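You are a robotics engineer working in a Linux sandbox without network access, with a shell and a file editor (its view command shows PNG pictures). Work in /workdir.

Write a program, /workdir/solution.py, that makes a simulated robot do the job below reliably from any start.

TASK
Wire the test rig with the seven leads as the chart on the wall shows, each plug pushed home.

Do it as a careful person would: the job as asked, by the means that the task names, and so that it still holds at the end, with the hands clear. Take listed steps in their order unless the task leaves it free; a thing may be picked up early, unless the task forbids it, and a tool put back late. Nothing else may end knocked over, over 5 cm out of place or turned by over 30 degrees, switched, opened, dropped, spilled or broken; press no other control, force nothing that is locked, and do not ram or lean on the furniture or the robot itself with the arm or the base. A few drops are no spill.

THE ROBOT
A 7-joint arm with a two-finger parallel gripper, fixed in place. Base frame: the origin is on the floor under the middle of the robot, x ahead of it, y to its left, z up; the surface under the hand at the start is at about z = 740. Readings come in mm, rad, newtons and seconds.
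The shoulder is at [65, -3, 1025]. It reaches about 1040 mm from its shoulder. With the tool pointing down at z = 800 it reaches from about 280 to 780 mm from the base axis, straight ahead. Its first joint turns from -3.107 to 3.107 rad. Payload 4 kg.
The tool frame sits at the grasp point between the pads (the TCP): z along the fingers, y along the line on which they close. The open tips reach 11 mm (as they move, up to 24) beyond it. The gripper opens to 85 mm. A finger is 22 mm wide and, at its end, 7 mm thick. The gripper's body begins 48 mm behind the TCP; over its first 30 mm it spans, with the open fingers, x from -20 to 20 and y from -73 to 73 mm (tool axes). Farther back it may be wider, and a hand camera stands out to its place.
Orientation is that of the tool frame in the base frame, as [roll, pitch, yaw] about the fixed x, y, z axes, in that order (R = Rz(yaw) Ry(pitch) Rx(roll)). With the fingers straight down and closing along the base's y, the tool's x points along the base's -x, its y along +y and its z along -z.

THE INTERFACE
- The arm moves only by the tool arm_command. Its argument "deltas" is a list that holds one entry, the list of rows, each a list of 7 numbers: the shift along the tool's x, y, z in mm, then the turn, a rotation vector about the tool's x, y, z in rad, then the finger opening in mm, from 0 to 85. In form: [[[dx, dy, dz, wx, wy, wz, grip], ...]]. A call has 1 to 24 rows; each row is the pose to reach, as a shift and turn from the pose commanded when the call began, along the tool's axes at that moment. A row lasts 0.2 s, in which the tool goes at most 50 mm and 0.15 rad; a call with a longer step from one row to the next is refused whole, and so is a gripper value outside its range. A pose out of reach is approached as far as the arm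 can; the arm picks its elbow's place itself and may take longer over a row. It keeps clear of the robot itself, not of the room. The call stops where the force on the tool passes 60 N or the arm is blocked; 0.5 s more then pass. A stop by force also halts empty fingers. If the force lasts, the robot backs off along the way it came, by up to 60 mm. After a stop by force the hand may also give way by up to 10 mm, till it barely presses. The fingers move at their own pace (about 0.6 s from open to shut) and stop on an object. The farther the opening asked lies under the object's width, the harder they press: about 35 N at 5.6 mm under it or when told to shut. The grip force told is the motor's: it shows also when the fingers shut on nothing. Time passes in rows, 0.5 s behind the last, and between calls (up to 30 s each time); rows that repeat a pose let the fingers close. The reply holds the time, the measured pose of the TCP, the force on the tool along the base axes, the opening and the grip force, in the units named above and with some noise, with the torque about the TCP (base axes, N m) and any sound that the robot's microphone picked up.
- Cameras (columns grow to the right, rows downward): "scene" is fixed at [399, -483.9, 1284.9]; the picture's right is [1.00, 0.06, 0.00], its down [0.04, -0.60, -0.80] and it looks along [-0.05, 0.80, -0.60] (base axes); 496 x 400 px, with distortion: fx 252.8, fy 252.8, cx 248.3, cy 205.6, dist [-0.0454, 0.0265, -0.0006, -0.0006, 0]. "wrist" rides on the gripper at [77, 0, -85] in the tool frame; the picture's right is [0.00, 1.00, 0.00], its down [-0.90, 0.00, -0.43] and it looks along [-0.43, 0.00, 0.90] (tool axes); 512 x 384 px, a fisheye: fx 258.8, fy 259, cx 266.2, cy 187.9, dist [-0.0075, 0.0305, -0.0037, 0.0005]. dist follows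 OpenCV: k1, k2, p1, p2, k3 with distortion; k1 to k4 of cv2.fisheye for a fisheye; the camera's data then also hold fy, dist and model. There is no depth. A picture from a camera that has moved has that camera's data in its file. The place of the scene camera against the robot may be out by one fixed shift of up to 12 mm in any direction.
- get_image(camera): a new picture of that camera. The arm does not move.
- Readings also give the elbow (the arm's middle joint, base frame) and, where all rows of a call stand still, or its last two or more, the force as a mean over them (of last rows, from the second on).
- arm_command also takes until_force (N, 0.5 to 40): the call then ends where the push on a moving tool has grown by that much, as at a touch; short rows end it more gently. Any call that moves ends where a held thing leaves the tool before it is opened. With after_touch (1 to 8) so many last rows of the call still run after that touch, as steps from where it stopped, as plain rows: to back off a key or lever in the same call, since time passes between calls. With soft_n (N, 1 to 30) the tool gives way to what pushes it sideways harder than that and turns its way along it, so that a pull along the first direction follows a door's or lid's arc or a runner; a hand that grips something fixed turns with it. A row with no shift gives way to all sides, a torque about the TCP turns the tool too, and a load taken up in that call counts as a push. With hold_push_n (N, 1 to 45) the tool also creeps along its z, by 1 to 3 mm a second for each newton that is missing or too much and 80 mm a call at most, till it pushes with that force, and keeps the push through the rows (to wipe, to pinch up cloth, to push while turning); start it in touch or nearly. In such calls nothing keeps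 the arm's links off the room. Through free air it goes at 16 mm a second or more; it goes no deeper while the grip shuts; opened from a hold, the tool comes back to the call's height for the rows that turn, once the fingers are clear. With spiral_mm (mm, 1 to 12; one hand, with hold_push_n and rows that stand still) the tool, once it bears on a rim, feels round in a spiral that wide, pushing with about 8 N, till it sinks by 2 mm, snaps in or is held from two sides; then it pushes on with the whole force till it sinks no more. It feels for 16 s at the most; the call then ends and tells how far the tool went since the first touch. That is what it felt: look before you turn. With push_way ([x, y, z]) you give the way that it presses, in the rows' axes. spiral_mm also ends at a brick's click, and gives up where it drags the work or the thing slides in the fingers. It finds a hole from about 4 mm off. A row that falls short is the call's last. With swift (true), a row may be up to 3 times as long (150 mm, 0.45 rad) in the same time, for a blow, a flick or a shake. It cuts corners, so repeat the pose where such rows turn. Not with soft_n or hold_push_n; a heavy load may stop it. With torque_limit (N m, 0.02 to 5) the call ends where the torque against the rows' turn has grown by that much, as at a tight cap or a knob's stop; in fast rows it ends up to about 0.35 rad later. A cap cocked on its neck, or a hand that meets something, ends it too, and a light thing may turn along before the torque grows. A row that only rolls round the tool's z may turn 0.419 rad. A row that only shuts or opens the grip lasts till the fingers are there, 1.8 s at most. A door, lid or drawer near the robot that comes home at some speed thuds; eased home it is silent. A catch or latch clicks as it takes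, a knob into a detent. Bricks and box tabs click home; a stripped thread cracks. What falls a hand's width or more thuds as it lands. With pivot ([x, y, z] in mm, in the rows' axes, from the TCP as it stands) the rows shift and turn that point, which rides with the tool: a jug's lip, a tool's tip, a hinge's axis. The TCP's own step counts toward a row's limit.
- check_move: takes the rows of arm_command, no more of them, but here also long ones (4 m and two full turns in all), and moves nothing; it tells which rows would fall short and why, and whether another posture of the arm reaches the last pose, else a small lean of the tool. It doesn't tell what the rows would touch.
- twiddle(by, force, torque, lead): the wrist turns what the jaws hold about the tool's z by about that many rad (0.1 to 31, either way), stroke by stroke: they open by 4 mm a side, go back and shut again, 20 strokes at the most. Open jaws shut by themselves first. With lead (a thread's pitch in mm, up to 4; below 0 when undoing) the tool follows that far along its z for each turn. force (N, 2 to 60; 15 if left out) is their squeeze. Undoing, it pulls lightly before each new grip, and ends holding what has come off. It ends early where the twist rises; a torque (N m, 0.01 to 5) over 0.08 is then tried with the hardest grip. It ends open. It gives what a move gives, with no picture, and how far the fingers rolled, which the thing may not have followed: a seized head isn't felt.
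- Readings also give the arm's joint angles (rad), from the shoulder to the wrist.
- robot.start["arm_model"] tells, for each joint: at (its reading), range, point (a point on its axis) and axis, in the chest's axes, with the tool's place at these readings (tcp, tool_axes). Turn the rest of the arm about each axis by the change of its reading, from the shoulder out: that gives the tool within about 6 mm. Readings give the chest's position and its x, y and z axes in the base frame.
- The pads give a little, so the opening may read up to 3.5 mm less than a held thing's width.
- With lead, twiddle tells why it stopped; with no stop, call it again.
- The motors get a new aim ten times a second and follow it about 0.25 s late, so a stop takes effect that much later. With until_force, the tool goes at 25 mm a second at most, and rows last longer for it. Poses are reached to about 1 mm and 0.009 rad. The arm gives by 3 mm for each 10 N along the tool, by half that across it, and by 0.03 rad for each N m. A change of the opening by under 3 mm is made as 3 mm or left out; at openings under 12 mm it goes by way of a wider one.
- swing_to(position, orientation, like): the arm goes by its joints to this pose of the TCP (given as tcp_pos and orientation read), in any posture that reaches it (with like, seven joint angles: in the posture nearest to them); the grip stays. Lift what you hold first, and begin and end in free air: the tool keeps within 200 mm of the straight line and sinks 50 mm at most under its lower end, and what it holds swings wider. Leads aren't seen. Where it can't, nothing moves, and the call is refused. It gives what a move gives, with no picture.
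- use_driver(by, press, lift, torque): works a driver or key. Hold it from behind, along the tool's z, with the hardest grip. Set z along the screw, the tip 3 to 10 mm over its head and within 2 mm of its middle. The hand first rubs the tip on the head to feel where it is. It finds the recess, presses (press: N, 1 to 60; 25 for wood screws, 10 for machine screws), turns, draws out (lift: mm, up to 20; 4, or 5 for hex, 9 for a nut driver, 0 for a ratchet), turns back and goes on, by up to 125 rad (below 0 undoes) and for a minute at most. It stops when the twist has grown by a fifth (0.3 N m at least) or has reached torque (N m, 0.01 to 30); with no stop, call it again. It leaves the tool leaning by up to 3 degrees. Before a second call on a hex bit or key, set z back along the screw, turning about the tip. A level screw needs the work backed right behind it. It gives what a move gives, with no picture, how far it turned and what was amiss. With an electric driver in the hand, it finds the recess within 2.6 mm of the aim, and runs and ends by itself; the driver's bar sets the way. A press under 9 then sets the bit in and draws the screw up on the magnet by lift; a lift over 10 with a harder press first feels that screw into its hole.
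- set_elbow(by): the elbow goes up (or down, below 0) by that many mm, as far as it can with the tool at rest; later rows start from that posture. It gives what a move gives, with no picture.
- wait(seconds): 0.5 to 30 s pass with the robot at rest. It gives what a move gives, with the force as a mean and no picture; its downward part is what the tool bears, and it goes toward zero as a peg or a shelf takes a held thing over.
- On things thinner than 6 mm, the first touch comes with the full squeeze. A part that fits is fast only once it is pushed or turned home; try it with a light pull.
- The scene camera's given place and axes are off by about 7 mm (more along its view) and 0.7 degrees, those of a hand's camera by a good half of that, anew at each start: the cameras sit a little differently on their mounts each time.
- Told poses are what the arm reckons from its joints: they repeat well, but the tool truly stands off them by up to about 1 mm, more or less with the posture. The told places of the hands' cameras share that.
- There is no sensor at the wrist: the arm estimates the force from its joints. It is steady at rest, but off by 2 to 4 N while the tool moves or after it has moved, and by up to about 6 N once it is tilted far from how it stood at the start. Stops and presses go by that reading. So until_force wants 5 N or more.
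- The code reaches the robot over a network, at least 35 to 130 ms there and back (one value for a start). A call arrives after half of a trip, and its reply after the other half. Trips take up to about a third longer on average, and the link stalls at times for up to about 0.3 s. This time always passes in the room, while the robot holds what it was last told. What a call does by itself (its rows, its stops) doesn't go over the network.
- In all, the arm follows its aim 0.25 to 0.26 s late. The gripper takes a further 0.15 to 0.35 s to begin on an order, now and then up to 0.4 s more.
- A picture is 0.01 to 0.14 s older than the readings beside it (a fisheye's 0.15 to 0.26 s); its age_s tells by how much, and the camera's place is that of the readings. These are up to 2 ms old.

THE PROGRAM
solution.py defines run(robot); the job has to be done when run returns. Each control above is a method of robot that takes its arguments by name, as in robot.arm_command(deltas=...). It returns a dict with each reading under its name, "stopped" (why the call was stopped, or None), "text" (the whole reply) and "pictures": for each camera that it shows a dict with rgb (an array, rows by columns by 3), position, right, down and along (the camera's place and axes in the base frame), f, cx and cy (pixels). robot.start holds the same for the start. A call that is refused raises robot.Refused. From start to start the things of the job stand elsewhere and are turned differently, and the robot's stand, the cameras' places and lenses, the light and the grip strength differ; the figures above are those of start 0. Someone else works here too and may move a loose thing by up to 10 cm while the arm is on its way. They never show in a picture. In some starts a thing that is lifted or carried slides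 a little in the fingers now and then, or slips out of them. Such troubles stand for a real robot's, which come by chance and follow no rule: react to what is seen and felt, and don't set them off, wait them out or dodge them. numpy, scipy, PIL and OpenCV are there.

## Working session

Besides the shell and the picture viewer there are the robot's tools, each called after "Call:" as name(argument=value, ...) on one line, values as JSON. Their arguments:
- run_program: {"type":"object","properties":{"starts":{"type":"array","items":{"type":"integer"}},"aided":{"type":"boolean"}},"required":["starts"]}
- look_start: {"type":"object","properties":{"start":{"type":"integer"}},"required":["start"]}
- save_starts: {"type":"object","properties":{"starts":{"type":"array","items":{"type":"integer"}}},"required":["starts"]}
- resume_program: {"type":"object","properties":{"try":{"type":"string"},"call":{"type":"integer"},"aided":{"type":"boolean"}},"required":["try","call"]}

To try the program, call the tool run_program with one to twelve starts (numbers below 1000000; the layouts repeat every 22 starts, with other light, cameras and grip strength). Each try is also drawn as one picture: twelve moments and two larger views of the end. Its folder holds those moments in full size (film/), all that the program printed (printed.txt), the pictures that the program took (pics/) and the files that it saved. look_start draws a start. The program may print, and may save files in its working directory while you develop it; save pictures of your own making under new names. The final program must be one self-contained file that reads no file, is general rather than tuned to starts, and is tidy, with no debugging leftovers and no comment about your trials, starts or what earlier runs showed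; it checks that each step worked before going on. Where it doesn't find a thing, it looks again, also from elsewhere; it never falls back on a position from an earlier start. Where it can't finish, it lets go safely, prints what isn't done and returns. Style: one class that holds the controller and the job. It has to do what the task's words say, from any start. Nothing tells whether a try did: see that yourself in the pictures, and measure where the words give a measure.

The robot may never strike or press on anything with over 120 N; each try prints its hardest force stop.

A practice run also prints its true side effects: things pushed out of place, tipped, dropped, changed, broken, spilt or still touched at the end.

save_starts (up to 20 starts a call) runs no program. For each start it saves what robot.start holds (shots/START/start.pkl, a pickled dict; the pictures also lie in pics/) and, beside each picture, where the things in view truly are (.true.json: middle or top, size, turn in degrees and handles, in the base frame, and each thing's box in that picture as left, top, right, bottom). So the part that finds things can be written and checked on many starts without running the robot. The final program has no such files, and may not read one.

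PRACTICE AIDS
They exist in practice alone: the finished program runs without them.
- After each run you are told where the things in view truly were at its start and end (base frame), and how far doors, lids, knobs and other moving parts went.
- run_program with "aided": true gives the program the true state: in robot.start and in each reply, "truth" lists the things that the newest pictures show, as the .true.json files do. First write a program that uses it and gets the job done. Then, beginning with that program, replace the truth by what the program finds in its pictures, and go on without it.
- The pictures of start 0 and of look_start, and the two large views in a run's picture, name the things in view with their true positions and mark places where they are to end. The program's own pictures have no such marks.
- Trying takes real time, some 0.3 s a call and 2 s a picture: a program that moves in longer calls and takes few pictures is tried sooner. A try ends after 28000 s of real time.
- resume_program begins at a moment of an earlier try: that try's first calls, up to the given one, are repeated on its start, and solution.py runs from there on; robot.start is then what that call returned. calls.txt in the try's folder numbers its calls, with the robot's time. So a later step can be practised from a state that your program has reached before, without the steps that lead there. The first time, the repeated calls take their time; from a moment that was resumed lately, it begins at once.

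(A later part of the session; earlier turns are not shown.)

```bash
cd /workdir; cat src/z_ctrl.py | head -520
```

```text
class Wiring:
    """The controller and the job."""

    def __init__(self, robot):
        self.robot = robot
        self.reading = robot.start
        self.origin, self.frame = np.zeros(3), np.eye(3)
        self.mount_error = np.zeros(6)
        self.opening = 85.0
        self.heard = ""
        self.at = None
        self.aim_place, self.aim_axes = self.measured()
        self.sockets, self.links = None, []
        self.seated = set()
        self.loose = []
        self.phantoms = []
        self.expected = {}
        self.held = None
        self.tries = np.zeros(len(SOCKET_Y))
        self.balked = set()

    # ------------------------------------------------------------ moving and looking

    def measured(self):
        """Place and axes of the tool in the working frame."""
        axes = Rotation.from_euler("xyz", self.reading["orientation"]).as_matrix()
        return (np.array(self.reading["tcp_pos"]) - self.origin) @ self.frame, self.frame.T @ axes

    def force(self):
        return np.array(self.reading.get("mean force", self.reading["contact_force"])) @ self.frame

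    def set_frame(self, origin, heading):
        """Moves the working frame to this origin and heading, both given in the present one."""
        axes = turned(heading)
        self.origin, self.frame = self.origin + self.frame @ origin, self.frame @ axes
        self.aim_place, self.aim_axes = (self.aim_place - origin) @ axes, axes.T @ self.aim_axes
        self.at = pose(self.aim_place, wrap(self.at.heading - heading), self.at.tilt)

    def in_base(self, target):
        return self.origin + self.frame @ target.place, self.frame @ hand_axes(target.heading, target.tilt)

    def possible(self, targets, opening):
        """Whether the arm reaches all these poses, with room for the hand."""
        for target in targets:
            place, axes = self.in_base(target)
            reach = np.linalg.norm(place - WRIST_BEHIND * axes[:, 2] - SHOULDER)
            if not 255 < reach < 715 or abs(target.heading) > rad(105) or clearance(target, opening, self.seated) < 2.5:
                return False
        return True

    def swing(self, target):
        """Goes by the joints to a pose in free air, with the elbow up and the wrist untwisted."""
        place, axes = self.in_base(target)
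        self.reading = self.robot.swing_to(position=place.tolist(), like=posture(place, axes).tolist(),
                                           orientation=Rotation.from_matrix(axes).as_euler("xyz").tolist())
        self.at, self.aim_place, self.aim_axes = target, target.place, hand_axes(target.heading, target.tilt)

    def move(self, *targets, opening=None, step=48.0, rest=0, **options):
        """Goes through the poses in straight lines. Returns False if it was stopped or fell short.

        If there are rows of rest at the end, the fingers move only then.
        """
        path = [point for start, end in zip((self.at, *targets), targets) for point in between(start, end, step)]
        openings = [self.opening if opening is None or rest else opening] * len(path)
        self.opening = self.opening if opening is None else opening
        path = list(zip(path, openings)) + [(path[-1], self.opening)] * rest
        for first in range(0, len(path), 24):
            part = path[first:first + 24]
            rows = [[*(point.place - self.aim_place) @ self.aim_axes,
                     *Rotation.from_matrix(self.aim_axes.T @ hand_axes(point.heading, point.tilt)).as_rotvec(),
                     width] for point, width in part]
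            self.reading = self.robot.arm_command(deltas=[np.array(rows).tolist()], **options)
            self.heard += "".join(line for line in self.reading["text"].split("\n") if line.startswith("heard"))
            if self.reading["stopped"] or "out of reach" in self.reading["text"]:
                self.resync()
                self.say("halted", self.at.place.round(), self.reading["stopped"], [l for l in self.reading["text"].split("\n") if "reach" in l])
                return False
            self.at = part[-1][0]
            self.aim_place, self.aim_axes = self.at.place, hand_axes(self.at.heading, self.at.tilt)
        return True

    def resync(self):
        """Takes the measured pose for the commanded one, as the robot does after a stop."""
        self.aim_place, self.aim_axes = self.measured()
        self.at = pose(self.aim_place, np.arctan2(self.aim_axes[0, 1], -self.aim_axes[1, 1]),
                       np.arctan2(self.aim_axes[2, 0], -self.aim_axes[2, 2]))

    def route(self, target, opening=0):
        """Poses that lead to a pose through free air, by a way that keeps the hand off the devices."""
        back = [[shifted(end, [min(0, x - end.place[0]), 0, 0]) for end in (self.at, target)] for x in (-110, -170)]
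        over = [shifted(end, max(0, 960 - end.place[2]) * UP) for end in (self.at, target)]
        for stops in ([], *back, over):
            points = [point for start, end in zip((self.at, *stops), (*stops, target)) for point in between(start, end, 20)]
            gaps = [clearance(point, max(self.opening, opening)) for point in (self.at, *points)]
            if min(gaps) >= min(12, gaps[0] - 0.5, gaps[-1] - 0.5):
                break
        return [*stops, target]

    def travel(self, target, opening=None, **options):
        if not self.move(*self.route(target, opening or 0), opening=opening, **options):
            raise RuntimeError(self.reading["stopped"] or "a pose was out of reach")

    def view_of(self, picture):
        left, _, right = np.linalg.svd(np.column_stack([picture["right"], picture["down"], picture["along"]]))
        tcp, tool = self.measured()
        view = SimpleNamespace(
            rgb=picture["rgb"], focal=np.array([picture["f"], picture["fy"]]), dist=list(picture["dist"]),
            centre=np.array([picture["cx"], picture["cy"]]), tcp=tcp, tool=tool, opening=self.reading["width"],
            told_place=(np.array(picture["position"]) - self.origin) @ self.frame, told_axes=self.frame.T @ left @ right)
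        mount(view, self.mount_error)
        view.clear = unhidden(view, self.seated)
        return view

    def look(self, target=None, opening=None):
        """Goes to the pose, if any, comes to rest and takes a picture with the hand's camera."""
        if target:
            self.travel(target, opening, rest=2)
        return self.view_of(self.robot.get_image(camera="wrist")["pictures"]["wrist"])

    def overlook(self, y, x=-160.0):
        """Takes a picture from high above the table, and there brings a twisted arm back into its usual posture."""
        targets = [camera_pose([x + shift, y, 1085], 0, rad(20)) for shift in (0, -40, 40, -80)]
        target = next((target for target in targets if self.possible([target], 0)), targets[0])
        arrived = self.move(*self.route(target), opening=0, rest=2)
        if not arrived and (self.at.place[2] < 940 or "force" in str(self.reading["stopped"])):
            raise RuntimeError("the way up was barred")
        twist = self.reading["joint angles"] - posture(*self.in_base(target))
        if not arrived or max(abs(twist[[0, 2]]).max() / 2, abs(twist[4:]).max()) > 0.6:
            self.swing(target)
        return self.look()

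    def say(self, *words):
        print(f"{self.reading['time']:.0f}", *words)

    # ------------------------------------------------------------ getting to know the rig

    def find_rig(self):
        """Finds the rig, measures its sockets and calibrates the hand's camera on them."""
        middle = search_rig(self.view_of(self.reading["pictures"]["wrist"]))[1]
        towards = np.arctan2(middle[1], middle[0])
        for azimuth in (towards, towards + 0.4, towards - 0.4, 0.0, 0.8, -0.8, 1.6, -1.6):
            self.origin, self.frame = np.zeros(3), np.eye(3)
            self.swing(camera_pose(430 * ahead(azimuth) + 1110 * UP, azimuth, rad(25)))
            heading, middle, score = search_rig(self.look())
            if score < 3:
                continue
            self.set_frame(middle - SOCKET_Z * UP, heading)
            views = []
            for y in (290, 100, -100, -290):
                views.append(self.overlook(y))
                views += [self.look(camera_pose([0, y, 965] - 125 * ahead(yaw), yaw, rad(30))) for yaw in rad([28, -28])]
            rig = fit_rig(views)
            self.say("rig", rig.mount_error[:3].round(1), rig.seen, round(rig.misfit, 2))
            if (rig.seen > 1).sum() >= 11 and rig.misfit < 0.5:
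                self.set_frame(rig.origin, rig.heading)
                self.mount_error, self.sockets = rig.mount_error, rig.sockets
                return
            self.overlook(0)
        raise RuntimeError("the rig was not found")

    def find_links(self):
        """Reads from the chart which sockets belong together."""
        self.overlook(0)
        for x, y, z in ((-30, 0, 1150), (-10, 60, 1180), (-10, -60, 1180), (10, 0, 1150)):
            self.links = read_chart(self.look(camera_pose([x, y, z], 0, rad(68))))
            if self.links:
                return
        raise RuntimeError("the chart could not be read")

    # ------------------------------------------------------------ choosing what to do next

    def partner(self, socket):
        return next(sum(link) - socket for link in self.links if socket in link)

    def open_sockets(self, colour):
        return [k for k, own in enumerate(SOCKET_COLOURS) if own == colour and k not in self.seated]

    def survey(self, colours):
        """Finds the loose plugs of these colours: where they were last seen, else from more places.

        Returns the views, and whether they show more loose plugs than there should be.
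        """
        stations = [(y, -160) for y in np.copysign(1, self.at.place[1]) * np.array([270, 0, -270])]
        known = [plug.spot[1] for plug in self.loose if plug.colour in colours]
        first = [(y, x) for y, x in stations if not known or min(abs(y - np.array(known))) <= 140]
        others = [station for station in stations if station not in first] + [(-370, -120), (-135, -220), (135, -220), (370, -120)]
        wanted = {colour: len(self.open_sockets(colour)) for colour in colours}
        views, found = [], []
        for y, x in first + others:
            views.append(self.overlook(y, x))
            found = distinct(found + [plug for plug in find_plugs(views[-1], colours)
                                      if not any(same_plug(plug, phantom) for phantom in self.phantoms)])
            plugs = [plug for colour in colours for plug in [p for p in found if p.colour == colour][:wanted[colour]]]
            if len(views) >= len(first) and sum(plug.score > 1.05 for plug in plugs) == sum(wanted.values()):
                break
        self.loose = plugs + [plug for plug in self.loose if plug.colour not in colours]
        self.say("survey", len(views), " ".join("%s(%d,%d,%d,%.1f)" % (p.colour[:3], *p.spot, np.degrees(p.heading), p.score) for p in plugs))
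        return views, sum(plug.score > 1.15 for plug in found) > sum(plug.score > 1.15 for plug in plugs)

    def ends(self, colour):
        """The loose plugs of a colour, the sockets that wait for a begun lead, and where all those leads' ends are."""
        plugs = [plug for plug in self.loose if plug.colour == colour]
        begun = [k for k in self.open_sockets(colour) if self.partner(k) in self.seated]
        return plugs, begun, [where(plug) for plug in plugs] + [np.array([-BODY / 2, SOCKET_Y[self.partner(k)], 0]) for k in begun]

    def leads(self, views, colour):
        """The unfinished leads of a colour, each as a list of its loose ends: a plug and the socket for it.

        Which ends belong together is told by their cables, and by where the plugs lay before.
        """
        plugs, begun, ends = self.ends(colour)
        free = self.open_sockets(colour)
        if len(plugs) < len(free):
            return []
        costs = join_costs(cable_evidence(views, colour, bool(begun)), ends) if len(ends) > 2 else np.zeros((2, 2))
        options = []
        for joined in pairings(list(range(len(ends)))):
            if any(i >= len(plugs) for i, _ in joined):
                continue
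            leads = [[(plugs[i], begun[j - len(plugs)])] for i, j in joined if j >= len(plugs)]
            whole = sorted(([plugs[i], plugs[j]] for i, j in joined if j < len(plugs)), key=lambda lead: -lead[0].spot[1] - lead[1].spot[1])
            for (first, second), link in zip(whole, [link for link in self.links if set(link) <= set(free)]):
                left = ahead(first.heading + np.pi / 2) + ahead(second.heading + np.pi / 2)
                leads.append(list(zip((first, second) if (first.spot - second.spot) @ left[:2] > 0 else (second, first), link)))
            strayed = sum(min(np.linalg.norm(plug.spot - self.expected.get(socket, plug.spot)), 100) for lead in leads for plug, socket in lead)
            options.append((sum(costs[pair] for pair in joined) + 0.15 * strayed, leads))
        self.say("pairs", colour, sorted(round(min(999, cost)) for cost, _ in options))
        leads = min(options, key=lambda option: option[0])[1]
        self.expected.update((socket, plug.spot) for lead in leads for plug, socket in lead)
        return leads

    def hidden_plug(self, views, colour):
        """Where a plug that no view shows should be, going by the cable that leads to no other end; or None."""
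        ends = self.ends(colour)[2]
        if not ends:
            return None
        plan = cable_evidence(views, colour, True)
        route = trace(plan, ends[join_costs(plan, ends).min(1).argmax()], [], 0.8 * CABLE)[-1][1]
        heading = np.arctan2(*(route[-1] - route[-3])[::-1])
        return SimpleNamespace(colour=colour, spot=route[-1] + 24 * ahead(heading)[:2], heading=heading, score=0.0)

    def next_end(self):
        """The plug and socket to do next. A begun lead is finished first, unless it keeps giving trouble."""
        free = [k for k in range(len(SOCKET_Y)) if k not in self.seated]
        begun = [k for k in free if self.partner(k) in self.seated and self.tries[k] < 6]
        colours = [colour for colour in COLOURS if any(SOCKET_COLOURS[k] == colour for k in begun or free)]
        views, surplus = self.survey(colours)
        if surplus and not self.inspect():
            return self.next_end()
        leads = [lead for colour in colours for lead in self.leads(views, colour)]
        if not leads:
            self.tries[begun] += 2
            self.phantoms = []
            guess = self.hidden_plug(views, colours[0])
            if guess:
                self.tug(guess)
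            raise RuntimeError(f"a {colours[0]} plug was not found")
        rank = [(max(self.tries[socket] // 6 for _, socket in lead), len(lead)) for lead in leads]
        leads = [lead for lead, own in zip(leads, rank) if own == min(rank)]
        lead = leads[lead_order(leads, [hanging_route(lead[0][1], self.partner(lead[0][1])) for lead in leads])[0]]
        finished = [hanging_route(*link) for link in self.links if set(link) <= self.seated]
        if len(lead) == 2 and trouble(*lead[::-1], finished) + self.tries[lead[1][1]] / 4 < trouble(*lead, finished) + self.tries[lead[0][1]] / 4:
            return lead[1]
        return lead[0]

    # ------------------------------------------------------------ handling a plug

    def holding(self, front, heading, pitch=0.0):
        """The hand's pose that brings the middle of the held plug's front to this place, its nose raised by `pitch`."""
        tilt = self.held.tilt + pitch
        return pose(front - hand_axes(heading, tilt) @ self.held.front, heading, tilt)

    def held_front(self):
        place, axes = self.measured()
        return place + axes @ self.held.front

    def find_again(self, plug, view):
        """The plug as this view shows it, or None."""
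        near = [other for other in find_plugs(view, [plug.colour], plug.spot - 25, plug.spot + 25)
                if np.linalg.norm(other.spot - plug.spot) < 15 and abs(wrap(other.heading - plug.heading)) < 0.5]
        return refine(max(near, key=lambda other: other.score - np.linalg.norm(other.spot - plug.spot) / 25)) if near else None

    def reach_down(self, target, opening):
        """Comes in along the fingers, by feel. Returns whether the hand got there."""
        self.travel(drawn_back(target, 55), opening, step=20)
        self.move(target, until_force=8)
        return self.measured()[0][2] < target.place[2] + 2.5

    def pinch(self):
        """Shuts the fingers and returns the width of what they hold."""
        self.move(self.at, opening=0, rest=3)
        return self.reading["width"]

    def let_go(self, opening, gently=False):
        """Opens the fingers and draws them back; if `gently`, it sheds a cable that clings to them."""
        self.move(self.at, opening=opening, rest=3)
        self.held = None
        if gently:
            start = self.at
            for side in (-1, 1, 0):
                if self.move(drawn_back(start, 75), until_force=7):
                    return
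                self.move(shifted(drawn_back(start, 8), 12 * side * ahead(start.heading + np.pi / 2)), until_force=10)
        self.move(drawn_back(self.at, 75), step=30)

    def pick(self, plug, grip):
        """Grips the plug and lifts it. Returns False, with the hand empty and clear, if that fails."""
        width, height, _ = PLUGS[plug.colour]
        target = grip_pose(plug, grip.tilt, grip.back, grip.aside)
        if self.reach_down(target, grip.opening) and abs(self.pinch() - width) < 1.5:
            place, axes = self.measured()
            front = np.append(around(where(plug), [(BODY / 2, 0)])[0], TABLE_Z + height / 2)
            self.held = SimpleNamespace(plug=plug, tilt=grip.tilt, front=(front - place) @ axes * [1, 0, 1])
            self.say("gripped", self.reading["width"], self.reading["finger_force"], self.held.front.round(1))
            back = -18 * ahead(plug.heading)
            self.move(shifted(self.at, back + 8 * UP), shifted(self.at, back + 60 * UP), step=20)
            return True
        self.say("missed", self.reading["width"])
        self.look()  # DEV
        self.let_go(grip.opening, gently=True)
        return False

    def put_back(self):
        """Lays the held plug down where it came from."""
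        plug = self.held.plug
        width, height, _ = PLUGS[plug.colour]
        front = np.append(around(where(plug), [(BODY / 2 - 18, 0)])[0], TABLE_Z + height / 2 + 0.5)
        target = self.holding(front, plug.heading)
        self.move(shifted(self.at, [-25, 0, 20]), step=20)
        self.move(*self.route(shifted(target, 60 * UP)), step=25)
        self.move(target, until_force=6)
        self.let_go(width + 10)

    def tug(self, plug):
        """Pinches the plug's cable and draws the plug out to a free place."""
        self.phantoms = []
        behind = plug.spot - 60 * ahead(plug.heading)[:2]
        plug.view = self.overlook(np.clip(behind[1], -370, 370), np.clip(behind[0], -220, -90))
        if plug.score:
            plug = self.find_again(plug, plug.view)
        if not plug:
            return
        plan = surroundings(plug, self.seated)
        for (*spot, along), tilt in pairs(pinches(plan), rad([5, 20, 35])):
            heading = along if abs(along) < rad(100) else wrap(along + np.pi)
            target = fingertip_pose(spot + FINGER_HALF * ahead(heading)[:2], heading, tilt, 1.3)
            back = -35 * ahead(along)
            goal = free_place(plug, plan, np.array(spot), back[:2])
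            turn = np.clip(np.clip(plug.heading, -0.8, 0.8) - plug.heading, -rad(90) - heading, rad(90) - heading)
            lever = np.append(plug.spot, 0) - target.place * [1, 1, 0]
            final = pose(np.append(goal, target.place[2] + 3) - turned(turn) @ lever, heading + turn, tilt)
            if self.possible([drawn_back(end, distance) for end in (target, final) for distance in (0, 25, 75)], 18):
                break
        else:
            raise RuntimeError(f"there is no way to get at a {plug.colour} plug")
        self.say("tug", plug.spot.round(), "pinch", np.round([*spot, np.degrees(along), np.degrees(tilt)]), "goal", goal.round())
        self.travel(drawn_back(target, 75), 16, rest=1)
        self.look()  # DEV
        if self.reach_down(target, 16) and 1 < self.pinch() < 9:
            self.say("pinched", self.reading["width"])
            if not self.move(shifted(target, back + 4 * UP), shifted(target, back + 20 * UP), shifted(final, 17 * UP), until_force=10):
                slack = (target.place - self.at.place) * [1, 1, 0]
                self.move(shifted(self.at, slack * min(1, 25 / (np.linalg.norm(slack) + 1e-9))), step=20)
            self.move(shifted(self.at, (final.place[2] - self.at.place[2]) * UP), until_force=8)
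        self.let_go(18, gently=True)

    def push(self, socket, pitch, offset):
        """Pushes the held plug at the socket, harder step by step. Returns whether it snapped home.

        The wrist sags and nods under the load, so the aim allows for both and gives way to what is felt from the side.
        """
        tip = PLUGS[self.held.plug.colour][2]
        mouth = self.sockets[socket] + [-tip, *offset]
        self.move(self.holding(mouth - [6, 0, 0], 0, pitch), step=10, rest=2)
        mouth = mouth + np.clip(mouth - self.held_front(), -1.5, 1.5) * [0, 1, 1]
        idle, self.heard = self.force(), ""
        depth, give = 0.0, np.zeros(3)
        for travel in np.arange(tip - 2, tip + 34, 4):
            snapped = "snap" in self.heard
            strain = max(0, travel - max(depth, tip - 4.5))
            going = self.move(self.holding(mouth + give + [travel, 0, SAG * strain], 0, pitch + NOD * strain), step=4, rest=2)
            depth, load = self.held_front()[0] - mouth[0], idle - self.force()
            give -= load * [0, 0.2, 0.15]
            self.say("  push", (round(np.degrees(pitch)), *offset), travel, round(depth, 1), load.round(), self.reading["width"], self.heard)
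            if snapped or not going or load[0] > 46 or depth > tip + 6 or (load[0] > 21 and (depth < tip - 6.5 or "snap" in self.heard)):
                break
        if "snap" in self.heard:
            self.move(self.holding(mouth + [min(depth, tip), 0, 0], 0, pitch), step=8)
            return True
        self.move(self.holding(mouth - [12, 0, 0], 0, pitch), step=10)
        return False

    def plug_in(self, socket):
        """Carries the held plug to its socket and pushes it home; lays it back if it won't go in."""
        width, _, tip = PLUGS[self.held.plug.colour]
        self.travel(self.holding(self.sockets[socket] + [-tip - 25, 0, 20], 0), step=25, rest=2)
        self.look()  # DEV
        for degrees, *offset in OFFERS:
            if self.reading["width"] < width - 2:
                raise RuntimeError("a plug slipped out of the fingers")
            home = self.holding(self.sockets[socket] + [0, *offset], 0, rad(degrees))
            if degrees and not self.possible([home, drawn_back(home, 75)], width + 10):
                continue
            if self.push(socket, rad(degrees), offset):
                self.seated.add(socket)
                self.loose = [other for other in self.loose if not same_plug(other, self.held.plug)]
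                self.phantoms = []
                self.let_go(width + 10)
                self.check(self.look(), [socket])
                return
        self.balked ^= {socket}
        self.put_back()

    def homes(self, socket):
        """The poses, from upright to flat, in which the hand has room to hold a plug that is home in this socket."""
        plug = SimpleNamespace(spot=self.sockets[socket, :2] - [BODY / 2, 0], heading=0.0)
        homes = [shifted(grip_pose(plug, tilt), (SOCKET_Z - TABLE_Z - 6) * UP) for tilt in rad([15, 25, 35, 45])]
        opening = PLUGS[SOCKET_COLOURS[socket]][0] + 10
        return [home for home in homes if self.possible([shifted(home, [2, 0, 0]), drawn_back(home, 75)], opening)]

    def grip_for(self, plug, socket):
        """The best grip for which the hand has room, or None. A flat hand pushes best, an upright one needs least room."""
        plan = surroundings(plug, self.seated)
        liked = rad(45 if socket in self.balked else 35)
        options = [grip for home in self.homes(socket) for grip in grips(plug, home.tilt, plan)]
        for grip in sorted(options, key=lambda grip: grip.cost + abs(grip.tilt - liked) + 0.4 * np.isclose(grip.tilt, rad(25))):
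            target = grip_pose(plug, grip.tilt, grip.back, grip.aside)
            lifted = shifted(target, 30 * UP - 18 * ahead(plug.heading))
            if self.possible([target, drawn_back(target, 15), drawn_back(target, 30), drawn_back(target, 55), lifted], grip.opening):
                return grip
        return None

    def serve(self, plug, socket):
        """Brings a plug to its socket, or else draws it to where it is easier to take."""
        opening = PLUGS[plug.colour][0] + 14
        stations = [drawn_back(grip_pose(plug, tilt), 70) for tilt in rad([20, 35, 45])]
        station = next((station for station in stations if self.possible([station], opening)), None)
        self.say("== socket", socket, plug.colour, "tilt", station and round(np.degrees(station.tilt)))
        if station:
            seen = self.find_again(plug, self.look(station, opening))
            if not seen:
                self.say("not there")
                self.phantoms.append(plug)
                return
            plug, grip = seen, self.grip_for(seen, socket)
            self.say("plug", plug.spot.round(1), round(np.degrees(plug.heading)), grip and [round(float(v), 2) for v in vars(grip).values()])
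            if grip and grip.blocked < 1.2 + self.tries[socket] and self.pick(plug, grip):
                self.plug_in(socket)
                return
        self.tug(plug)

    # ------------------------------------------------------------ checking the work

    def press(self, socket, out):
        """Feels for a plug that stands `out` from its socket and presses it home. Returns whether it was there."""
        width, _, tip = PLUGS[SOCKET_COLOURS[socket]]
        target = shifted(self.homes(socket)[0], [-np.clip(out, 0, tip) if np.isfinite(out) else 0, 0, 0])
        self.travel(drawn_back(target, 75), width + 14, rest=1)
        there = self.reach_down(target, width + 14) and abs(self.pinch() - width) < 1.5
        if there:
            self.move(shifted(self.at, (tip + 25) * np.array([1, 0, SAG])), until_force=22)
        self.let_go(width + 10)
        return there

    def check(self, view, sockets):
        """Sees from above that these plugs are home. Presses those that stand out and strikes off those that are gone."""
        for socket in sockets:
            out = standoff(view, self.sockets[socket], SOCKET_COLOURS[socket])
            self.say("out", socket, round(out, 1))
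            for _ in range(2):
                if -3.5 < out < 2:
                    break
                if not self.press(socket, out):
                    self.seated.discard(socket)
                    break
                out = standoff(self.look(), self.sockets[socket], SOCKET_COLOURS[socket])
                self.say("pressed", socket, round(out, 1))

    def inspect(self):
        """Checks all plugs that were seated. Returns whether they still are."""
        before = sorted(self.seated)
        stations = np.copysign(1, self.at.place[1]) * steps(320, -320, -128) - 15
        for y in stations:
            sockets = [socket for socket in before if stations[abs(stations - SOCKET_Y[socket]).argmin()] == y]
            if sockets:
                self.check(self.look(camera_pose([-35, y, 990], 0, rad(20))), sockets)
        return len(self.seated) == len(before)

    # ------------------------------------------------------------ the job

    def recover(self):
        """Lays down what the hand holds, if anything, and draws it up and away."""
        if self.held and self.reading["width"] > 8:
            self.put_back()
        elif self.at.place[2] < 930:
            self.let_go(np.clip(self.reading["width"] + 10, 20, 85))
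        self.held = None
        self.move(shifted(self.at, [min(0, -150 - self.at.place[0]), 0, max(0, 980 - self.at.place[2])]), step=30)

    def wire(self):
        """Seats plug after plug, until all are found home or the patience is used up."""
        shaken = False
        for _ in range(70):
            try:
                if shaken:
                    shaken = False
                    self.inspect()
                elif len(self.seated) < len(SOCKET_Y):
                    plug, socket = self.next_end()
                    try:
                        self.serve(plug, socket)
                    finally:
                        self.tries[socket] += 1
                elif self.inspect():
                    break
            except (RuntimeError, self.robot.Refused) as error:
                print(f"Setback: {error}")
                shaken = True
                self.recover()
        self.recover()
```

```bash
cd /workdir; sed -n 520,540p src/z_ctrl.py; cat src/d_plugs.py
```

```text
        self.recover()

    def work(self):
        try:
            self.find_rig()
            self.find_links()
            self.wire()
            for y in np.copysign(1, self.at.place[1]) * np.array([270, 0, -270]):  # DEV
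                self.overlook(y)  # DEV
        except (RuntimeError, self.robot.Refused) as error:
            print(f"Stopped: {error}")
        undone = [name for socket, name in enumerate(SOCKET_NAMES) if socket not in self.seated]
        print(f"Not plugged in: {', '.join(undone)}" if undone else "All seven leads are plugged in.")


def run(robot):
    Wiring(robot).work()
# ---------------------------------------------------------------- finding the leads

def disc(size):
    return cv2.getStructuringElement(cv2.MORPH_ELLIPSE, (int(size) | 1,) * 2)


def level_grid(height, low, high, cell):
    return grid(height * UP, ahead(0), ahead(np.pi / 2), steps(low[0], high[0], cell), steps(low[1], high[1], cell))


def plan_of(view, height, low, high, cell):
    """A view laid out on a level plane: per cell, how much it looks like each lead's colour (0 to 1).

    Colours are judged against the table's wood, so that the light and the camera's cast drop out.
    """
    tones = np.log(cv2.GaussianBlur(view.rgb.astype(np.float32), (0, 0), 0.6) + 8)
    table = level_grid(TABLE_Z, *np.transpose([TABLE_X, TABLE_Y]), 4)
    wood = np.median(sample(view, tones, table)[in_sight(view, table)], axis=0)
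    points = level_grid(height, low, high, cell)
    known = in_sight(view, points) & (points[..., 0] < -2)
    tones = sample(view, tones, points) - wood
    a, b = tones[..., 0] - tones[..., 1], tones[..., 1] - tones[..., 2]
    light = np.minimum(tones.max(-1), 0.3)
    dark, ridge = (cv2.morphologyEx(light, cv2.MORPH_BLACKHAT, disc(size / cell)) for size in (36, 12))
    layers = np.stack([ramp(a, 0.15, 0.6), ramp(b, 0.17, 0.55) * ramp(a, -0.25, -0.1),
                       ramp(-b, 0.3, 0.65) * ramp(a, 0.25, 0.05) * ramp(-a - b, 0.5, 0.8),
                       ramp(-a, 0.2, 0.6) * ramp(b, -0.15, 0.05)], -1) * ramp(dark, 1.0, 0.55)[..., None]
    black = np.maximum(ramp(dark, 0.08, 0.3) * ramp(-a - b, 0.05, 0.25), ramp(ridge, 0.22, 0.5))
    black *= ramp(cv2.dilate(layers.max(-1), disc(3 / cell)), 0.7, 0.2)
    sooty = ramp(dark, 0.5, 0.75) * ramp(ridge, 0.25, 0.45) * ramp(-a - b, 0.05, 0.25) * ramp(np.hypot(a + 0.25, b + 0.35), 0.65, 0.45)
    x, y, _ = np.moveaxis(view.place + (points - view.place) * (view.place[2] - TABLE_Z) / (view.place[2] - height), -1, 0)
    on_table = (x > TABLE_X[0]) & (y > TABLE_Y[0]) & (y < TABLE_Y[1])
    layers = np.dstack([layers, black * on_table]) * known[..., None]
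    return SimpleNamespace(layers=layers.astype(np.float32), sooty=sooty * known * on_table, known=known, on_table=on_table,
                           points=points, low=points[0, 0, :2], cell=cell, eye=view.place)


def lookup(plan, image, spots):
    """The values of an image of a plan at these spots (x, y)."""
    cells = np.moveaxis((spots - plan.low) / plan.cell, -1, 0)
    return ndimage.map_coordinates(image, cells, order=1)


def bulk(plan, image):
    """What is too thick for a cable in an image of a plan."""
    return cv2.morphologyEx(image, cv2.MORPH_OPEN, disc(9 / plan.cell))


def hanging_height(x):
    """How high above the table the cable of a seated plug runs."""
    return np.interp(x, [-185, -125, -50], [3.0, 20.0, 38.0])


def as_hanging(plan, image):
    """Where the things in an image of a plan really are if they are cables that hang from seated plugs."""
    x, _, z = np.moveaxis(plan.points, -1, 0)
    scale = (plan.eye[2] - z) / (plan.eye[2] - TABLE_Z - hanging_height(x))
    return lookup(plan, image, (plan.eye + (plan.points - plan.eye) * scale[..., None])[..., :2])


def around(poses, offsets):
    """Spots at (along, across) offsets from each of the poses (x, y, heading)."""
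    along, across = np.transpose(offsets)
    x, y, heading = np.moveaxis(poses, -1, 0)[..., None]
    return np.stack([x + along * np.cos(heading) - across * np.sin(heading),
                     y + along * np.sin(heading) + across * np.cos(heading)], -1)


def pairs(first, second):
    return [(a, b) for a in first for b in second]


def lattice(centre, *ranges):
    return centre + np.stack(np.meshgrid(*ranges, indexing="ij"), -1).reshape(-1, len(ranges))


def plug_scores(plan, colour, poses):
    """How well a plug fits at each pose: a body of its colour, a cable behind it and neither beside nor ahead."""
    width, _, tip = PLUGS[colour]
    own = plan.layers[..., COLOURS.index(colour)]
    unknown = ~plan.known | (~plan.on_table & (colour == "black"))
    covered = np.maximum(own, np.maximum(0.7 * plan.layers.max(-1), 0.4 * unknown))

    def mean(image, along, across):
        return lookup(plan, image, around(poses, pairs(along, across))).mean(-1)

    stripes = [mean(covered, steps(-12, 12, 4), [side * (width / 2 - 2.5)]) for side in (-1, 0, 1)]
    body = np.sqrt(np.min(stripes, axis=0) * np.mean(stripes, axis=0))
    tail = np.max([mean(covered, steps(-19, -40, -3.5), [side]) for side in (-1.5, 0, 1.5)], axis=0)
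    flanks = [mean(own, steps(-12, 12, 6), [side * (width / 2 + 4)]) for side in (-1, 1)]
    shoulders = mean(own, (-21, -26), np.array([-1, 1]) * max(width / 2 - 1, 7))
    nose = mean(own, np.array([19, 23, 27]) + (tip if colour == "black" else 0), (-4, 0, 4))
    return body * (1 + 0.5 * tail) - 0.45 * np.minimum(*flanks) - 0.15 * np.maximum(*flanks) - 0.4 * shoulders - 0.4 * nose


def find_plugs(view, colours, low=(-340, -420), high=(-5, 425)):
    """Loose plugs that a view shows within the bounds, each with its colour, middle, heading and score."""
    plan = plan_of(view, TABLE_Z + 8, np.array(low) - 45, np.array(high) + 45, 1.5)
    plugs = []
    for colour in colours:
        mass = cv2.GaussianBlur(plan.layers[..., COLOURS.index(colour)], (0, 0), 3.5)
        peaks = np.argwhere((mass == cv2.dilate(mass, np.ones((7, 7), np.uint8))) & (mass > 0.42))
        peaks = sorted(peaks, key=lambda peak: -mass[tuple(peak)])[:40]
        for spot in plan.low + plan.cell * np.reshape(peaks, (-1, 2)):
            if (spot < low).any() or (spot > high).any():
                continue
            coarse = lattice([*spot, 0], steps(-9, 9, 3), steps(-9, 9, 3), rad(np.arange(0, 360, 15)))
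            promise = plug_scores(plan, colour, coarse)
            while promise.max() > 0.5:
                poses = lattice(coarse[promise.argmax()], steps(-3, 3, 1), steps(-3, 3, 1), rad(steps(-12, 12, 3)))
                scores = plug_scores(plan, colour, poses)
                best = poses[scores.argmax()]
                plugs.append(SimpleNamespace(colour=colour, spot=best[:2], heading=wrap(best[2]), score=scores.max(), view=view))
                promise[overlaps(plugs[-1], coarse[:, :2])] = 0
    return distinct([plug for plug in plugs if plug.score > 0.6])


def overlaps(plug, spots):
    """Whether another plug of its kind at each of these spots would stand on this one."""
    along, across = abs((spots - plug.spot) @ turned(plug.heading)[:2, :2]).T
    return (along < 24) & (across < 0.7 * PLUGS[plug.colour][0])


def distinct(plugs):
    """The plugs, best first, without those that stand on a better one."""
    kept = []
    for plug in sorted(plugs, key=lambda plug: -plug.score):
        if not any(other.colour == plug.colour and overlaps(other, plug.spot) for other in kept):
            kept.append(plug)
    return kept


def same_plug(plug, other):
    return (plug.colour == other.colour and overlaps(plug, other.spot) and np.linalg.norm(plug.spot - other.spot) < 15
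            and abs(wrap(plug.heading - other.heading)) < 0.5)


def refine(plug):
    """Fits the edges of the plug's body in its view, which should be from close above."""
    width, height, _ = PLUGS[plug.colour]
    plan = plan_of(plug.view, TABLE_Z + height - 2, plug.spot - 45, plug.spot + 45, 0.6)
    own = plan.layers[..., COLOURS.index(plug.colour)]

    def rim(out):
        corners = np.array([-1, 1]) * (width / 2 - 2)
        return pairs(steps(-12, 12, 2), np.array([-1, 1]) * (width / 2 + out)) + 3 * pairs(np.array([-1, 1]) * (BODY / 2 + out), corners)

    best = np.array([*plug.spot, plug.heading])
    for shifts, turns in ((steps(-4, 4, 0.8), rad(steps(-9, 9, 3))), (steps(-0.8, 0.8, 0.2), rad(steps(-2, 2, 1)))):
        poses = lattice(best, shifts, shifts, turns)
        contrast = sum(np.sign(-out) * lookup(plan, own, around(poses, rim(out))).mean(-1) for out in (-2, -0.5, 1, 2.5))
        best = poses[contrast.argmax()]
    plug.spot, plug.heading = best[:2], wrap(best[2])
    return plug


def cable_evidence(views, colour, hanging=False):
    """A plan of the table that tells where a cable of this colour may run, also under others or out of sight."""
    plans = [plan_of(view, TABLE_Z + 4, (-420, -500), (0, 520), 1.5) for view in views]
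    own = [ramp(plan.layers[..., COLOURS.index(colour)], 0.05, 0.5) for plan in plans]
    own = [image * (1 - bulk(plan, plan.layers[..., COLOURS.index(colour)])) for plan, image in zip(plans, own)]
    own = np.max(own + [as_hanging(plan, image) for plan, image in zip(plans, own) if hanging], axis=0)
    hidden = np.max([cv2.dilate(plan.layers.max(-1), disc(3)) for plan in plans], axis=0)
    unseen = ~np.any([plan.known & plan.on_table for plan in plans], axis=0)
    plans[0].cable = cv2.GaussianBlur(np.maximum(own, 0.5 * np.maximum(hidden, unseen)).astype(np.float32), (0, 0), 0.8)
    return plans[0]


def trace(plan, start, ends, length=1.15 * CABLE):
    """Follows a cable from a plug (x, y, heading).

    Returns the cost and the route to each of the other plugs, and last those of the best route with an open end.
    """
    bends = np.array([-0.45, -0.28, -0.14, -0.05, 0, 0.05, 0.14, 0.28, 0.45])
    boots = around(np.array([start, *ends]), [(-24, 0)])[:, 0]
    routes = np.array([[boots[0] + side * ahead(start[2] + np.pi / 2)[:2]] for side in (-3, 0, 3)])
    headings, costs = np.full(3, start[2] + np.pi), np.zeros(3)
    best = [(np.inf, None)] * len(ends)
    for count in range(1, int(length / STRIDE)):
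        parents = np.repeat(np.arange(len(costs)), len(bends))
        turns = np.tile(bends, len(costs))
        headings = headings[parents] + turns
        spots = routes[parents, -1] + STRIDE * np.column_stack([np.cos(headings), np.sin(headings)])
        costs = costs[parents] + 1 - lookup(plan, plan.cable, spots) + 2.5 * turns ** 2
        order = costs.argsort()
        cells = np.round(np.column_stack([spots / 3, headings / 0.2])[order]) @ [1e6, 1e3, 1]
        keep = order[np.sort(np.unique(cells, return_index=True)[1])[:900]]
        routes = np.concatenate([routes[parents[keep]], spots[keep, None]], axis=1)
        headings, costs = headings[keep], costs[keep]
        for k, (boot, end) in enumerate(zip(boots[1:], ends)):
            total = costs + 0.4 * np.linalg.norm(routes[:, -1] - boot, axis=1) + 3 * wrap(headings - end[2]) ** 2
            total += 0.15 * max(abs(count * STRIDE - CABLE) - 20, 0)
            if total.min() < best[k][0]:
                best[k] = (total.min(), routes[total.argmin()])
    return [*best, (costs[0], routes[0])]


def join_costs(plan, ends):
    """How poorly each two of these plugs (x, y, heading) suit as the ends of one lead."""
    costs = np.array([[cost for cost, _ in trace(plan, end, ends)[:-1]] for end in ends])
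    np.fill_diagonal(costs, np.inf)
    return np.minimum(costs, costs.T) + [[0.03 * np.linalg.norm((a - b)[:2]) + 2 * abs(wrap(a[2] - b[2])) for a in ends] for b in ends]


def standoff(view, socket, colour):
    """How far the plug in a socket stands out from its seat, in a view from above; infinite if none shows."""
    width, height, _ = PLUGS[colour]
    along, across = steps(-46, -14, 0.5), steps(-width / 2 - 7, width / 2 + 7, 0.5)
    level = socket + np.copysign(height / 2, view.place[0] + BODY) * UP
    strength = tint(sample(view, view.rgb.astype(np.float32), grid(level, ahead(0), ahead(np.pi / 2), along, across)), colour)
    body = np.percentile(strength[along > -27][:, abs(across) < width / 2 - 2], 25)
    ground = np.median(strength[:, abs(across) > width / 2 + 3])
    if body - ground < 0.2:
        return np.inf
    breadth = ramp(strength, ground, body)[:, abs(across) < width / 2 + 2].sum(1)
    widening = np.maximum(ndimage.gaussian_filter1d(breadth, 2.4, order=1), 0)
    near = abs(along - along[(widening * (along < -26)).argmax()]) < 2.1
    return -BODY - np.average(along[near], weights=widening[near] ** 2 + 1e-9)
```

```bash
cd /workdir; cat src/e_plan.py; cat build.py; cat ed.py; cat dev.py | head -80
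```

```text
# ---------------------------------------------------------------- planning

def where(plug):
    return np.array([*plug.spot, plug.heading])


def fingertip_pose(spot, heading, tilt, above):
    """The hand's pose with its fingertips' front corners over the spot and their rear ones `above` the table."""
    corner = np.append(spot, TABLE_Z + above + 2 * FINGER_HALF * np.sin(tilt))
    return pose(corner - hand_axes(heading, tilt) @ [FINGER_HALF, 0, FINGER_END], heading, tilt)


def grip_pose(plug, tilt, back=6.0, aside=0.0):
    """The hand's pose for a grip that leaves `back` of the plug's body free in front of the fingers."""
    spot = around(where(plug), [(BODY / 2 - back, aside)])[0]
    return fingertip_pose(spot, plug.heading, tilt, np.interp(tilt, rad([25, 35]), [5.5, 2.0]))


def surroundings(plug, seated):
    """A plan of the plug's view with its cable's route, the other things on the table and the cables that hang."""
    width, _, tip = PLUGS[plug.colour]
    plan = cable_evidence([plug.view], plug.colour)
    plan.route = trace(plan, where(plug), [], 160)[-1][1]
    itself = np.zeros(plan.cable.shape, np.uint8)
    body, boot = (around(where(plug), box(along, (-half, half), (0,))[:, :2])
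                  for along, half in (((-BODY / 2 - 3, BODY / 2 + tip + 2), width / 2 + 4), ((-32, 0), 6)))
    body, boot, route = (np.round((spots - plan.low)[:, ::-1] / plan.cell).astype(np.int32) for spots in (body, boot, plan.route))
    for corners in (body, boot):
        cv2.fillConvexPoly(itself, cv2.convexHull(corners), 1)
    cv2.polylines(itself, [route], False, 1, round(8 / plan.cell))
    layers = plan.layers * (1 - itself[..., None] * np.isin(COLOURS, [plug.colour, "black"]))
    plan.others = layers.max(-1).astype(np.float32)
    plan.bulky = bulk(plan, plan.layers.max(-1)) * (1 - itself)
    plan.foreign = ramp(cv2.dilate(plan.layers[..., COLOURS.index(plug.colour)], disc(3)), 0.3, 0.1)
    plan.across = np.delete(plan.layers, COLOURS.index(plug.colour), -1).max(-1)
    x, y, _ = np.moveaxis(plan.points, -1, 0)
    plan.hanging = np.zeros_like(plan.others)
    for socket in seated:
        aside = abs(y - SOCKET_Y[socket])
        cables = ramp(as_hanging(plan, layers[..., COLOURS.index(SOCKET_COLOURS[socket])]), 0.5, 0.9)
        plan.hanging = np.max([plan.hanging, cables * (aside < -x) * ramp(hanging_height(x), 4, 9), (aside < 2.5) & (x > -58)], axis=0)
    return plan


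def covered(plan, image, poses, along, across):
    """The area that an image of the plan covers within a rectangle at each of the poses."""
    offsets = pairs(np.arange(*along, 1.5) + 0.75, np.arange(*across, 1.5) + 0.75)
    return 1.5 ** 2 * lookup(plan, image, around(poses, offsets)).sum(-1)


def grips(plug, tilt, plan):
    """Ways to grip the plug at this tilt, each with how much other plugs and cables beside, across or above it are in the way."""
    width = PLUGS[plug.colour][0]
    lean = max(hanging_height(plug.spot[0]) - 8, 0) * np.tan(tilt)
    found = []
    for back, margin in pairs((6, 10, 14), (14, 9, 5)):
        for aside in steps(-margin / 2 + 2.5, margin / 2 - 2.5, 2.25):
            along = BODY / 2 - back + np.array([-26, 2])
            across = aside + np.array([-1, 1]) * (width / 2 + margin / 2 + 9)
            blocked = (covered(plan, plan.bulky, where(plug), along, across) / 60
                       + covered(plan, plan.others, where(plug), along, across) / (400 if tilt < rad(30) else 80)
                       + covered(plan, plan.across, where(plug), np.maximum(along, -BODY / 2), (3 - width / 2, width / 2 - 3)) / 15
                       + covered(plan, plan.hanging, where(plug), along - [lean, 0], across + [-2, 2]) / 45)
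            cost = blocked + 0.01 * (back - margin + abs(aside))
            found.append(SimpleNamespace(tilt=tilt, back=back, aside=aside, opening=width + margin, blocked=blocked, cost=cost))
    return found


def pinches(plan):
    """Places (x, y, heading) at which to pinch the plug's cable, first those that are free and near the plug."""
    forward = plan.route[:-4] - plan.route[4:]
    places = np.column_stack([plan.route[2:-2], np.arctan2(forward[:, 1], forward[:, 0])])
    costs = (covered(plan, plan.others, places, (-14, 14), (-18, 18)) / 100
             + covered(plan, plan.hanging, places, (-20, 15), (-22, 22)) / 40
             + covered(plan, plan.foreign, places, (-7.5, 7.5), (-0.75, 0.75)) / 6
             + 3 * lookup(plan, 1.0 - plan.on_table, places[:, :2]) + 0.03 * np.arange(len(places)))
    return places[costs.argsort()]


def free_place(plug, plan, pinch, back):
    """Where to lay a plug that is first drawn `back` by its cable: in the open, and not across a hanging cable."""
    spots = lattice(plug.spot, steps(-130, 130, 5), steps(-120, 120, 5))
    distance = np.linalg.norm(spots - plug.spot, axis=1)
    clutter = plan.others + 2 * plan.hanging + 0.3 * ~(plan.known & plan.on_table)
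    costs = 6 * lookup(plan, cv2.GaussianBlur(clutter.astype(np.float32), (0, 0), 15 / plan.cell), spots - 5 * ahead(plug.heading)[:2])
    costs += 2 * ramp(spots[:, 0], -95, -45) + 3 * ramp(spots[:, 0], -180, -290) + 4 * ramp(abs(spots[:, 1]), 330, 400)
    costs += 0.004 * distance + ramp(distance, 35, 15)
    snags = cv2.dilate(np.maximum(plan.hanging, plan.bulky), disc(15 / plan.cell))
    for start in (plug.spot, pinch):
        costs += lookup(plan, snags, np.linspace(start + back, start + spots - plug.spot, 12)).max(0)
    return spots[costs.argmin()]


def hanging_route(socket, other):
    """Roughly where the lead between two sockets will come to lie."""
    first, second = SOCKET_Y[socket], SOCKET_Y[other]
    apex = -37 - 0.5 * np.sqrt((CABLE - 30) ** 2 - (first - second) ** 2)
    middle, side = (first + second) / 2, np.copysign(17, first - second)
    corners = np.array([[-15, first], [-60, first], [apex, middle + side], [apex, middle - side], [-60, second], [-15, second]])
    return np.linspace(corners[:-1], corners[1:], 15).reshape(-1, 2)


def burial(spot, routes):
    """How badly cables on these routes would cover a plug at this spot; it is worst under a seated plug."""
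    return (1 + ramp(spot[0], -75, -45)) * sum(ramp(np.linalg.norm(route - spot, axis=1).min(), 45, 12) for route in routes)


def lead_order(leads, routes):
    """The order of the leads in which the finished ones cover the fewest plugs that are still loose."""
    covers = [[sum(burial(plug.spot, [route]) for plug, _ in lead) for lead in leads] for route in routes]
    return min(permutations(range(len(leads))), key=lambda order: sum(covers[i][j] for i, j in combinations(order, 2)))


def trouble(first, second, routes):
    """The trouble to expect if a lead's ends, each a plug and its socket, are done in this order.

    While the first plug is carried, the second follows a little and swings outward.
    """
    (plug, socket), (other, _) = first, second
    outward = (other.spot - plug.spot) / np.linalg.norm(other.spot - plug.spot)
    dragged = other.spot + [-0.25 * (plug.spot[0] + BODY / 2), 0] + 20 * outward
    boot = np.array([-41, SOCKET_Y[socket]])
    leg = np.vstack([[-15, boot[1]], np.linspace(boot, around(where(plug), [(-190, 0)])[0], 20)])
    return (burial(plug.spot, routes) + burial(dragged, [*routes, leg])
            + 3 * ramp(abs(dragged[1]), 330, 390) + ramp(dragged[0], -75, -30))


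import glob,sys,re,pickle
code=''.join(open(f).read() for f in sorted(glob.glob('/workdir/src/[a-z]_*.py')))
open('/workdir/main.py','w').write(code)
REC='''

class _Rec:
    def __init__(s, r):
        s.r = r; s.start = r.start; s.Refused = r.Refused; s.log = [('start', {}, s.lean(r.start))]; s.w = None
    def lean(s, rep):
        rep = dict(rep)
        if rep.get('pictures'):
            rep['pictures'] = {c: {k: v for k, v in p.items() if k != 'rgb'} for c, p in rep['pictures'].items()}
        w = getattr(s, '__dict__').get('w')
        if w is not None:
            rep['state'] = dict(origin=w.origin.tolist(), frame=w.frame.tolist(), mount_error=w.mount_error.tolist(),
                                sockets=None if w.sockets is None else w.sockets.tolist(), links=w.links, seated=sorted(w.seated), opening=float(w.opening))
        return rep
    def __getattr__(s, name):
        def call(**kw):
            try:
                rep = getattr(s.r, name)(**kw)
            except s.Refused as e:
                s.log.append((name, kw, str(e))); raise
            s.log.append((name, kw, s.lean(rep)))
            return rep
        return call


_STATE = %s
def run(robot):
    import pickle
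    import sys
    rec = _Rec(robot)
    out, sys.stdout = sys.stdout, open('say.txt', 'w')
    try:
        w = rec.w = Wiring(rec)
        if _STATE:
            for k, v in _STATE.items():
                setattr(w, k, set(v) if k == 'seated' else v if k in ('links', 'opening') else np.array(v))
            w.resync()
            w.find_rig = w.find_links = lambda: None
        %s
    finally:
        pickle.dump(rec.log, open('log.pkl', 'wb'))
        sys.stdout.close(); sys.stdout = out
        print(''.join([l[:100].rstrip() + chr(10) for l in open('say.txt') if not l[0].isdigit()][-4:]))
'''
state=None; act='w.work()'
if 'resume' in sys.argv:
    i=sys.argv.index('resume'); log=pickle.load(open(sys.argv[i+1]+'/log.pkl','rb')); state=log[int(sys.argv[i+2])][2]['state']
    print(state['seated'])
if 'act' in sys.argv:
    act=open(sys.argv[sys.argv.index('act')+1]).read().replace('\n','\n        ')
if 'final' in sys.argv:
    code=re.sub(r'    def say\(self, \*words\):\n.*\n\n','',code)
    code=re.sub(r'^ *self\.say\(.*\n','',code,flags=re.M)
    code=re.sub(r'^.*# DEV\n','',code,flags=re.M)
    open('/workdir/solution.py','w').write(code)
else:
    open('/workdir/solution.py','w').write(code+REC%(repr(state),act))
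def sub(path, old, new):
    s=open(path).read()
    assert s.count(old)==1,(path,old,s.count(old))
    open(path,'w').write(s.replace(old,new))
def span(path, first, last, new):
    s=open(path).read(); i=s.index(first); j=s.index(last,i+1) if last else len(s)
    open(path,'w').write(s[:i]+new+s[j:])
A,B,C,D,E,Z=['/workdir/src/'+n+'.py' for n in ('a_base','b_rig','c_chart','d_plugs','e_plan','z_ctrl')]
import numpy as np, time, pickle, os, sys
from scipy.spatial.transform import Rotation as Rot
from kin import hand,handA,UP
class C:
    def __init__(s,robot):
        s.r=robot; s.last=robot.start
        s.p=np.array(s.last['tcp_pos']); s.R=Rot.from_euler('xyz',s.last['orientation']).as_matrix(); s.g=85
        s.log=[]
    def show(s,tag):
        r=s.last
        print(tag,'t',r['time'],r['tcp_pos'],r['orientation'],'F',r['contact_force'],'T',r['torque'],'w',r['width'],r['finger_force'],'q',r['joint angles'],r['stopped'],[l for l in r['text'].split('\n') if l.split(':')[0] not in ('time','tcp_pos','orientation','contact_force','torque','width','finger_force','joint angles','elbow','chest position','chest axes',"joints allow a turn about the tool's z of")])
    def go(s,p,R,g=None,step=45,hold=0,**kw):
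        if g is not None: s.g=g
        d=s.R.T@(np.array(p)-s.p); w=Rot.from_matrix(s.R.T@R).as_rotvec()
        n=int(max(1,np.ceil(np.linalg.norm(d)/step),np.ceil(np.linalg.norm(w)/0.14)))
        rows=[[*(d*k/n),*(w*k/n),s.g] for k in range(1,n+1)]
        rows+=[rows[-1]]*hold
        s.last=s.r.arm_command(deltas=[[list(map(float,r)) for r in rows]],**kw)
        s.show('go')
        s.p=np.array(p,float); s.R=R
    def sync(s):
        s.p=np.array(s.last['tcp_pos']); s.R=Rot.from_euler('xyz',s.last['orientation']).as_matrix()
    def swing(s,p,R,like=None):
        kw={} if like is None else dict(like=like)
        s.last=s.r.swing_to(position=list(map(float,p)),orientation=list(map(float,Rot.from_matrix(R).as_euler('xyz'))),**kw)
        s.show('swing'); s.p=np.array(p,float); s.R=R
    def pic(s,cam='wrist'):
        r=s.r.get_image(camera=cam)
        s.log.append(dict(r['pictures'][cam],cam=cam,tcp=s.last['tcp_pos'],ori=s.last['orientation'],width=s.last['width']))
    def save(s): pickle.dump(s.log,open('log.pkl','wb'))
```

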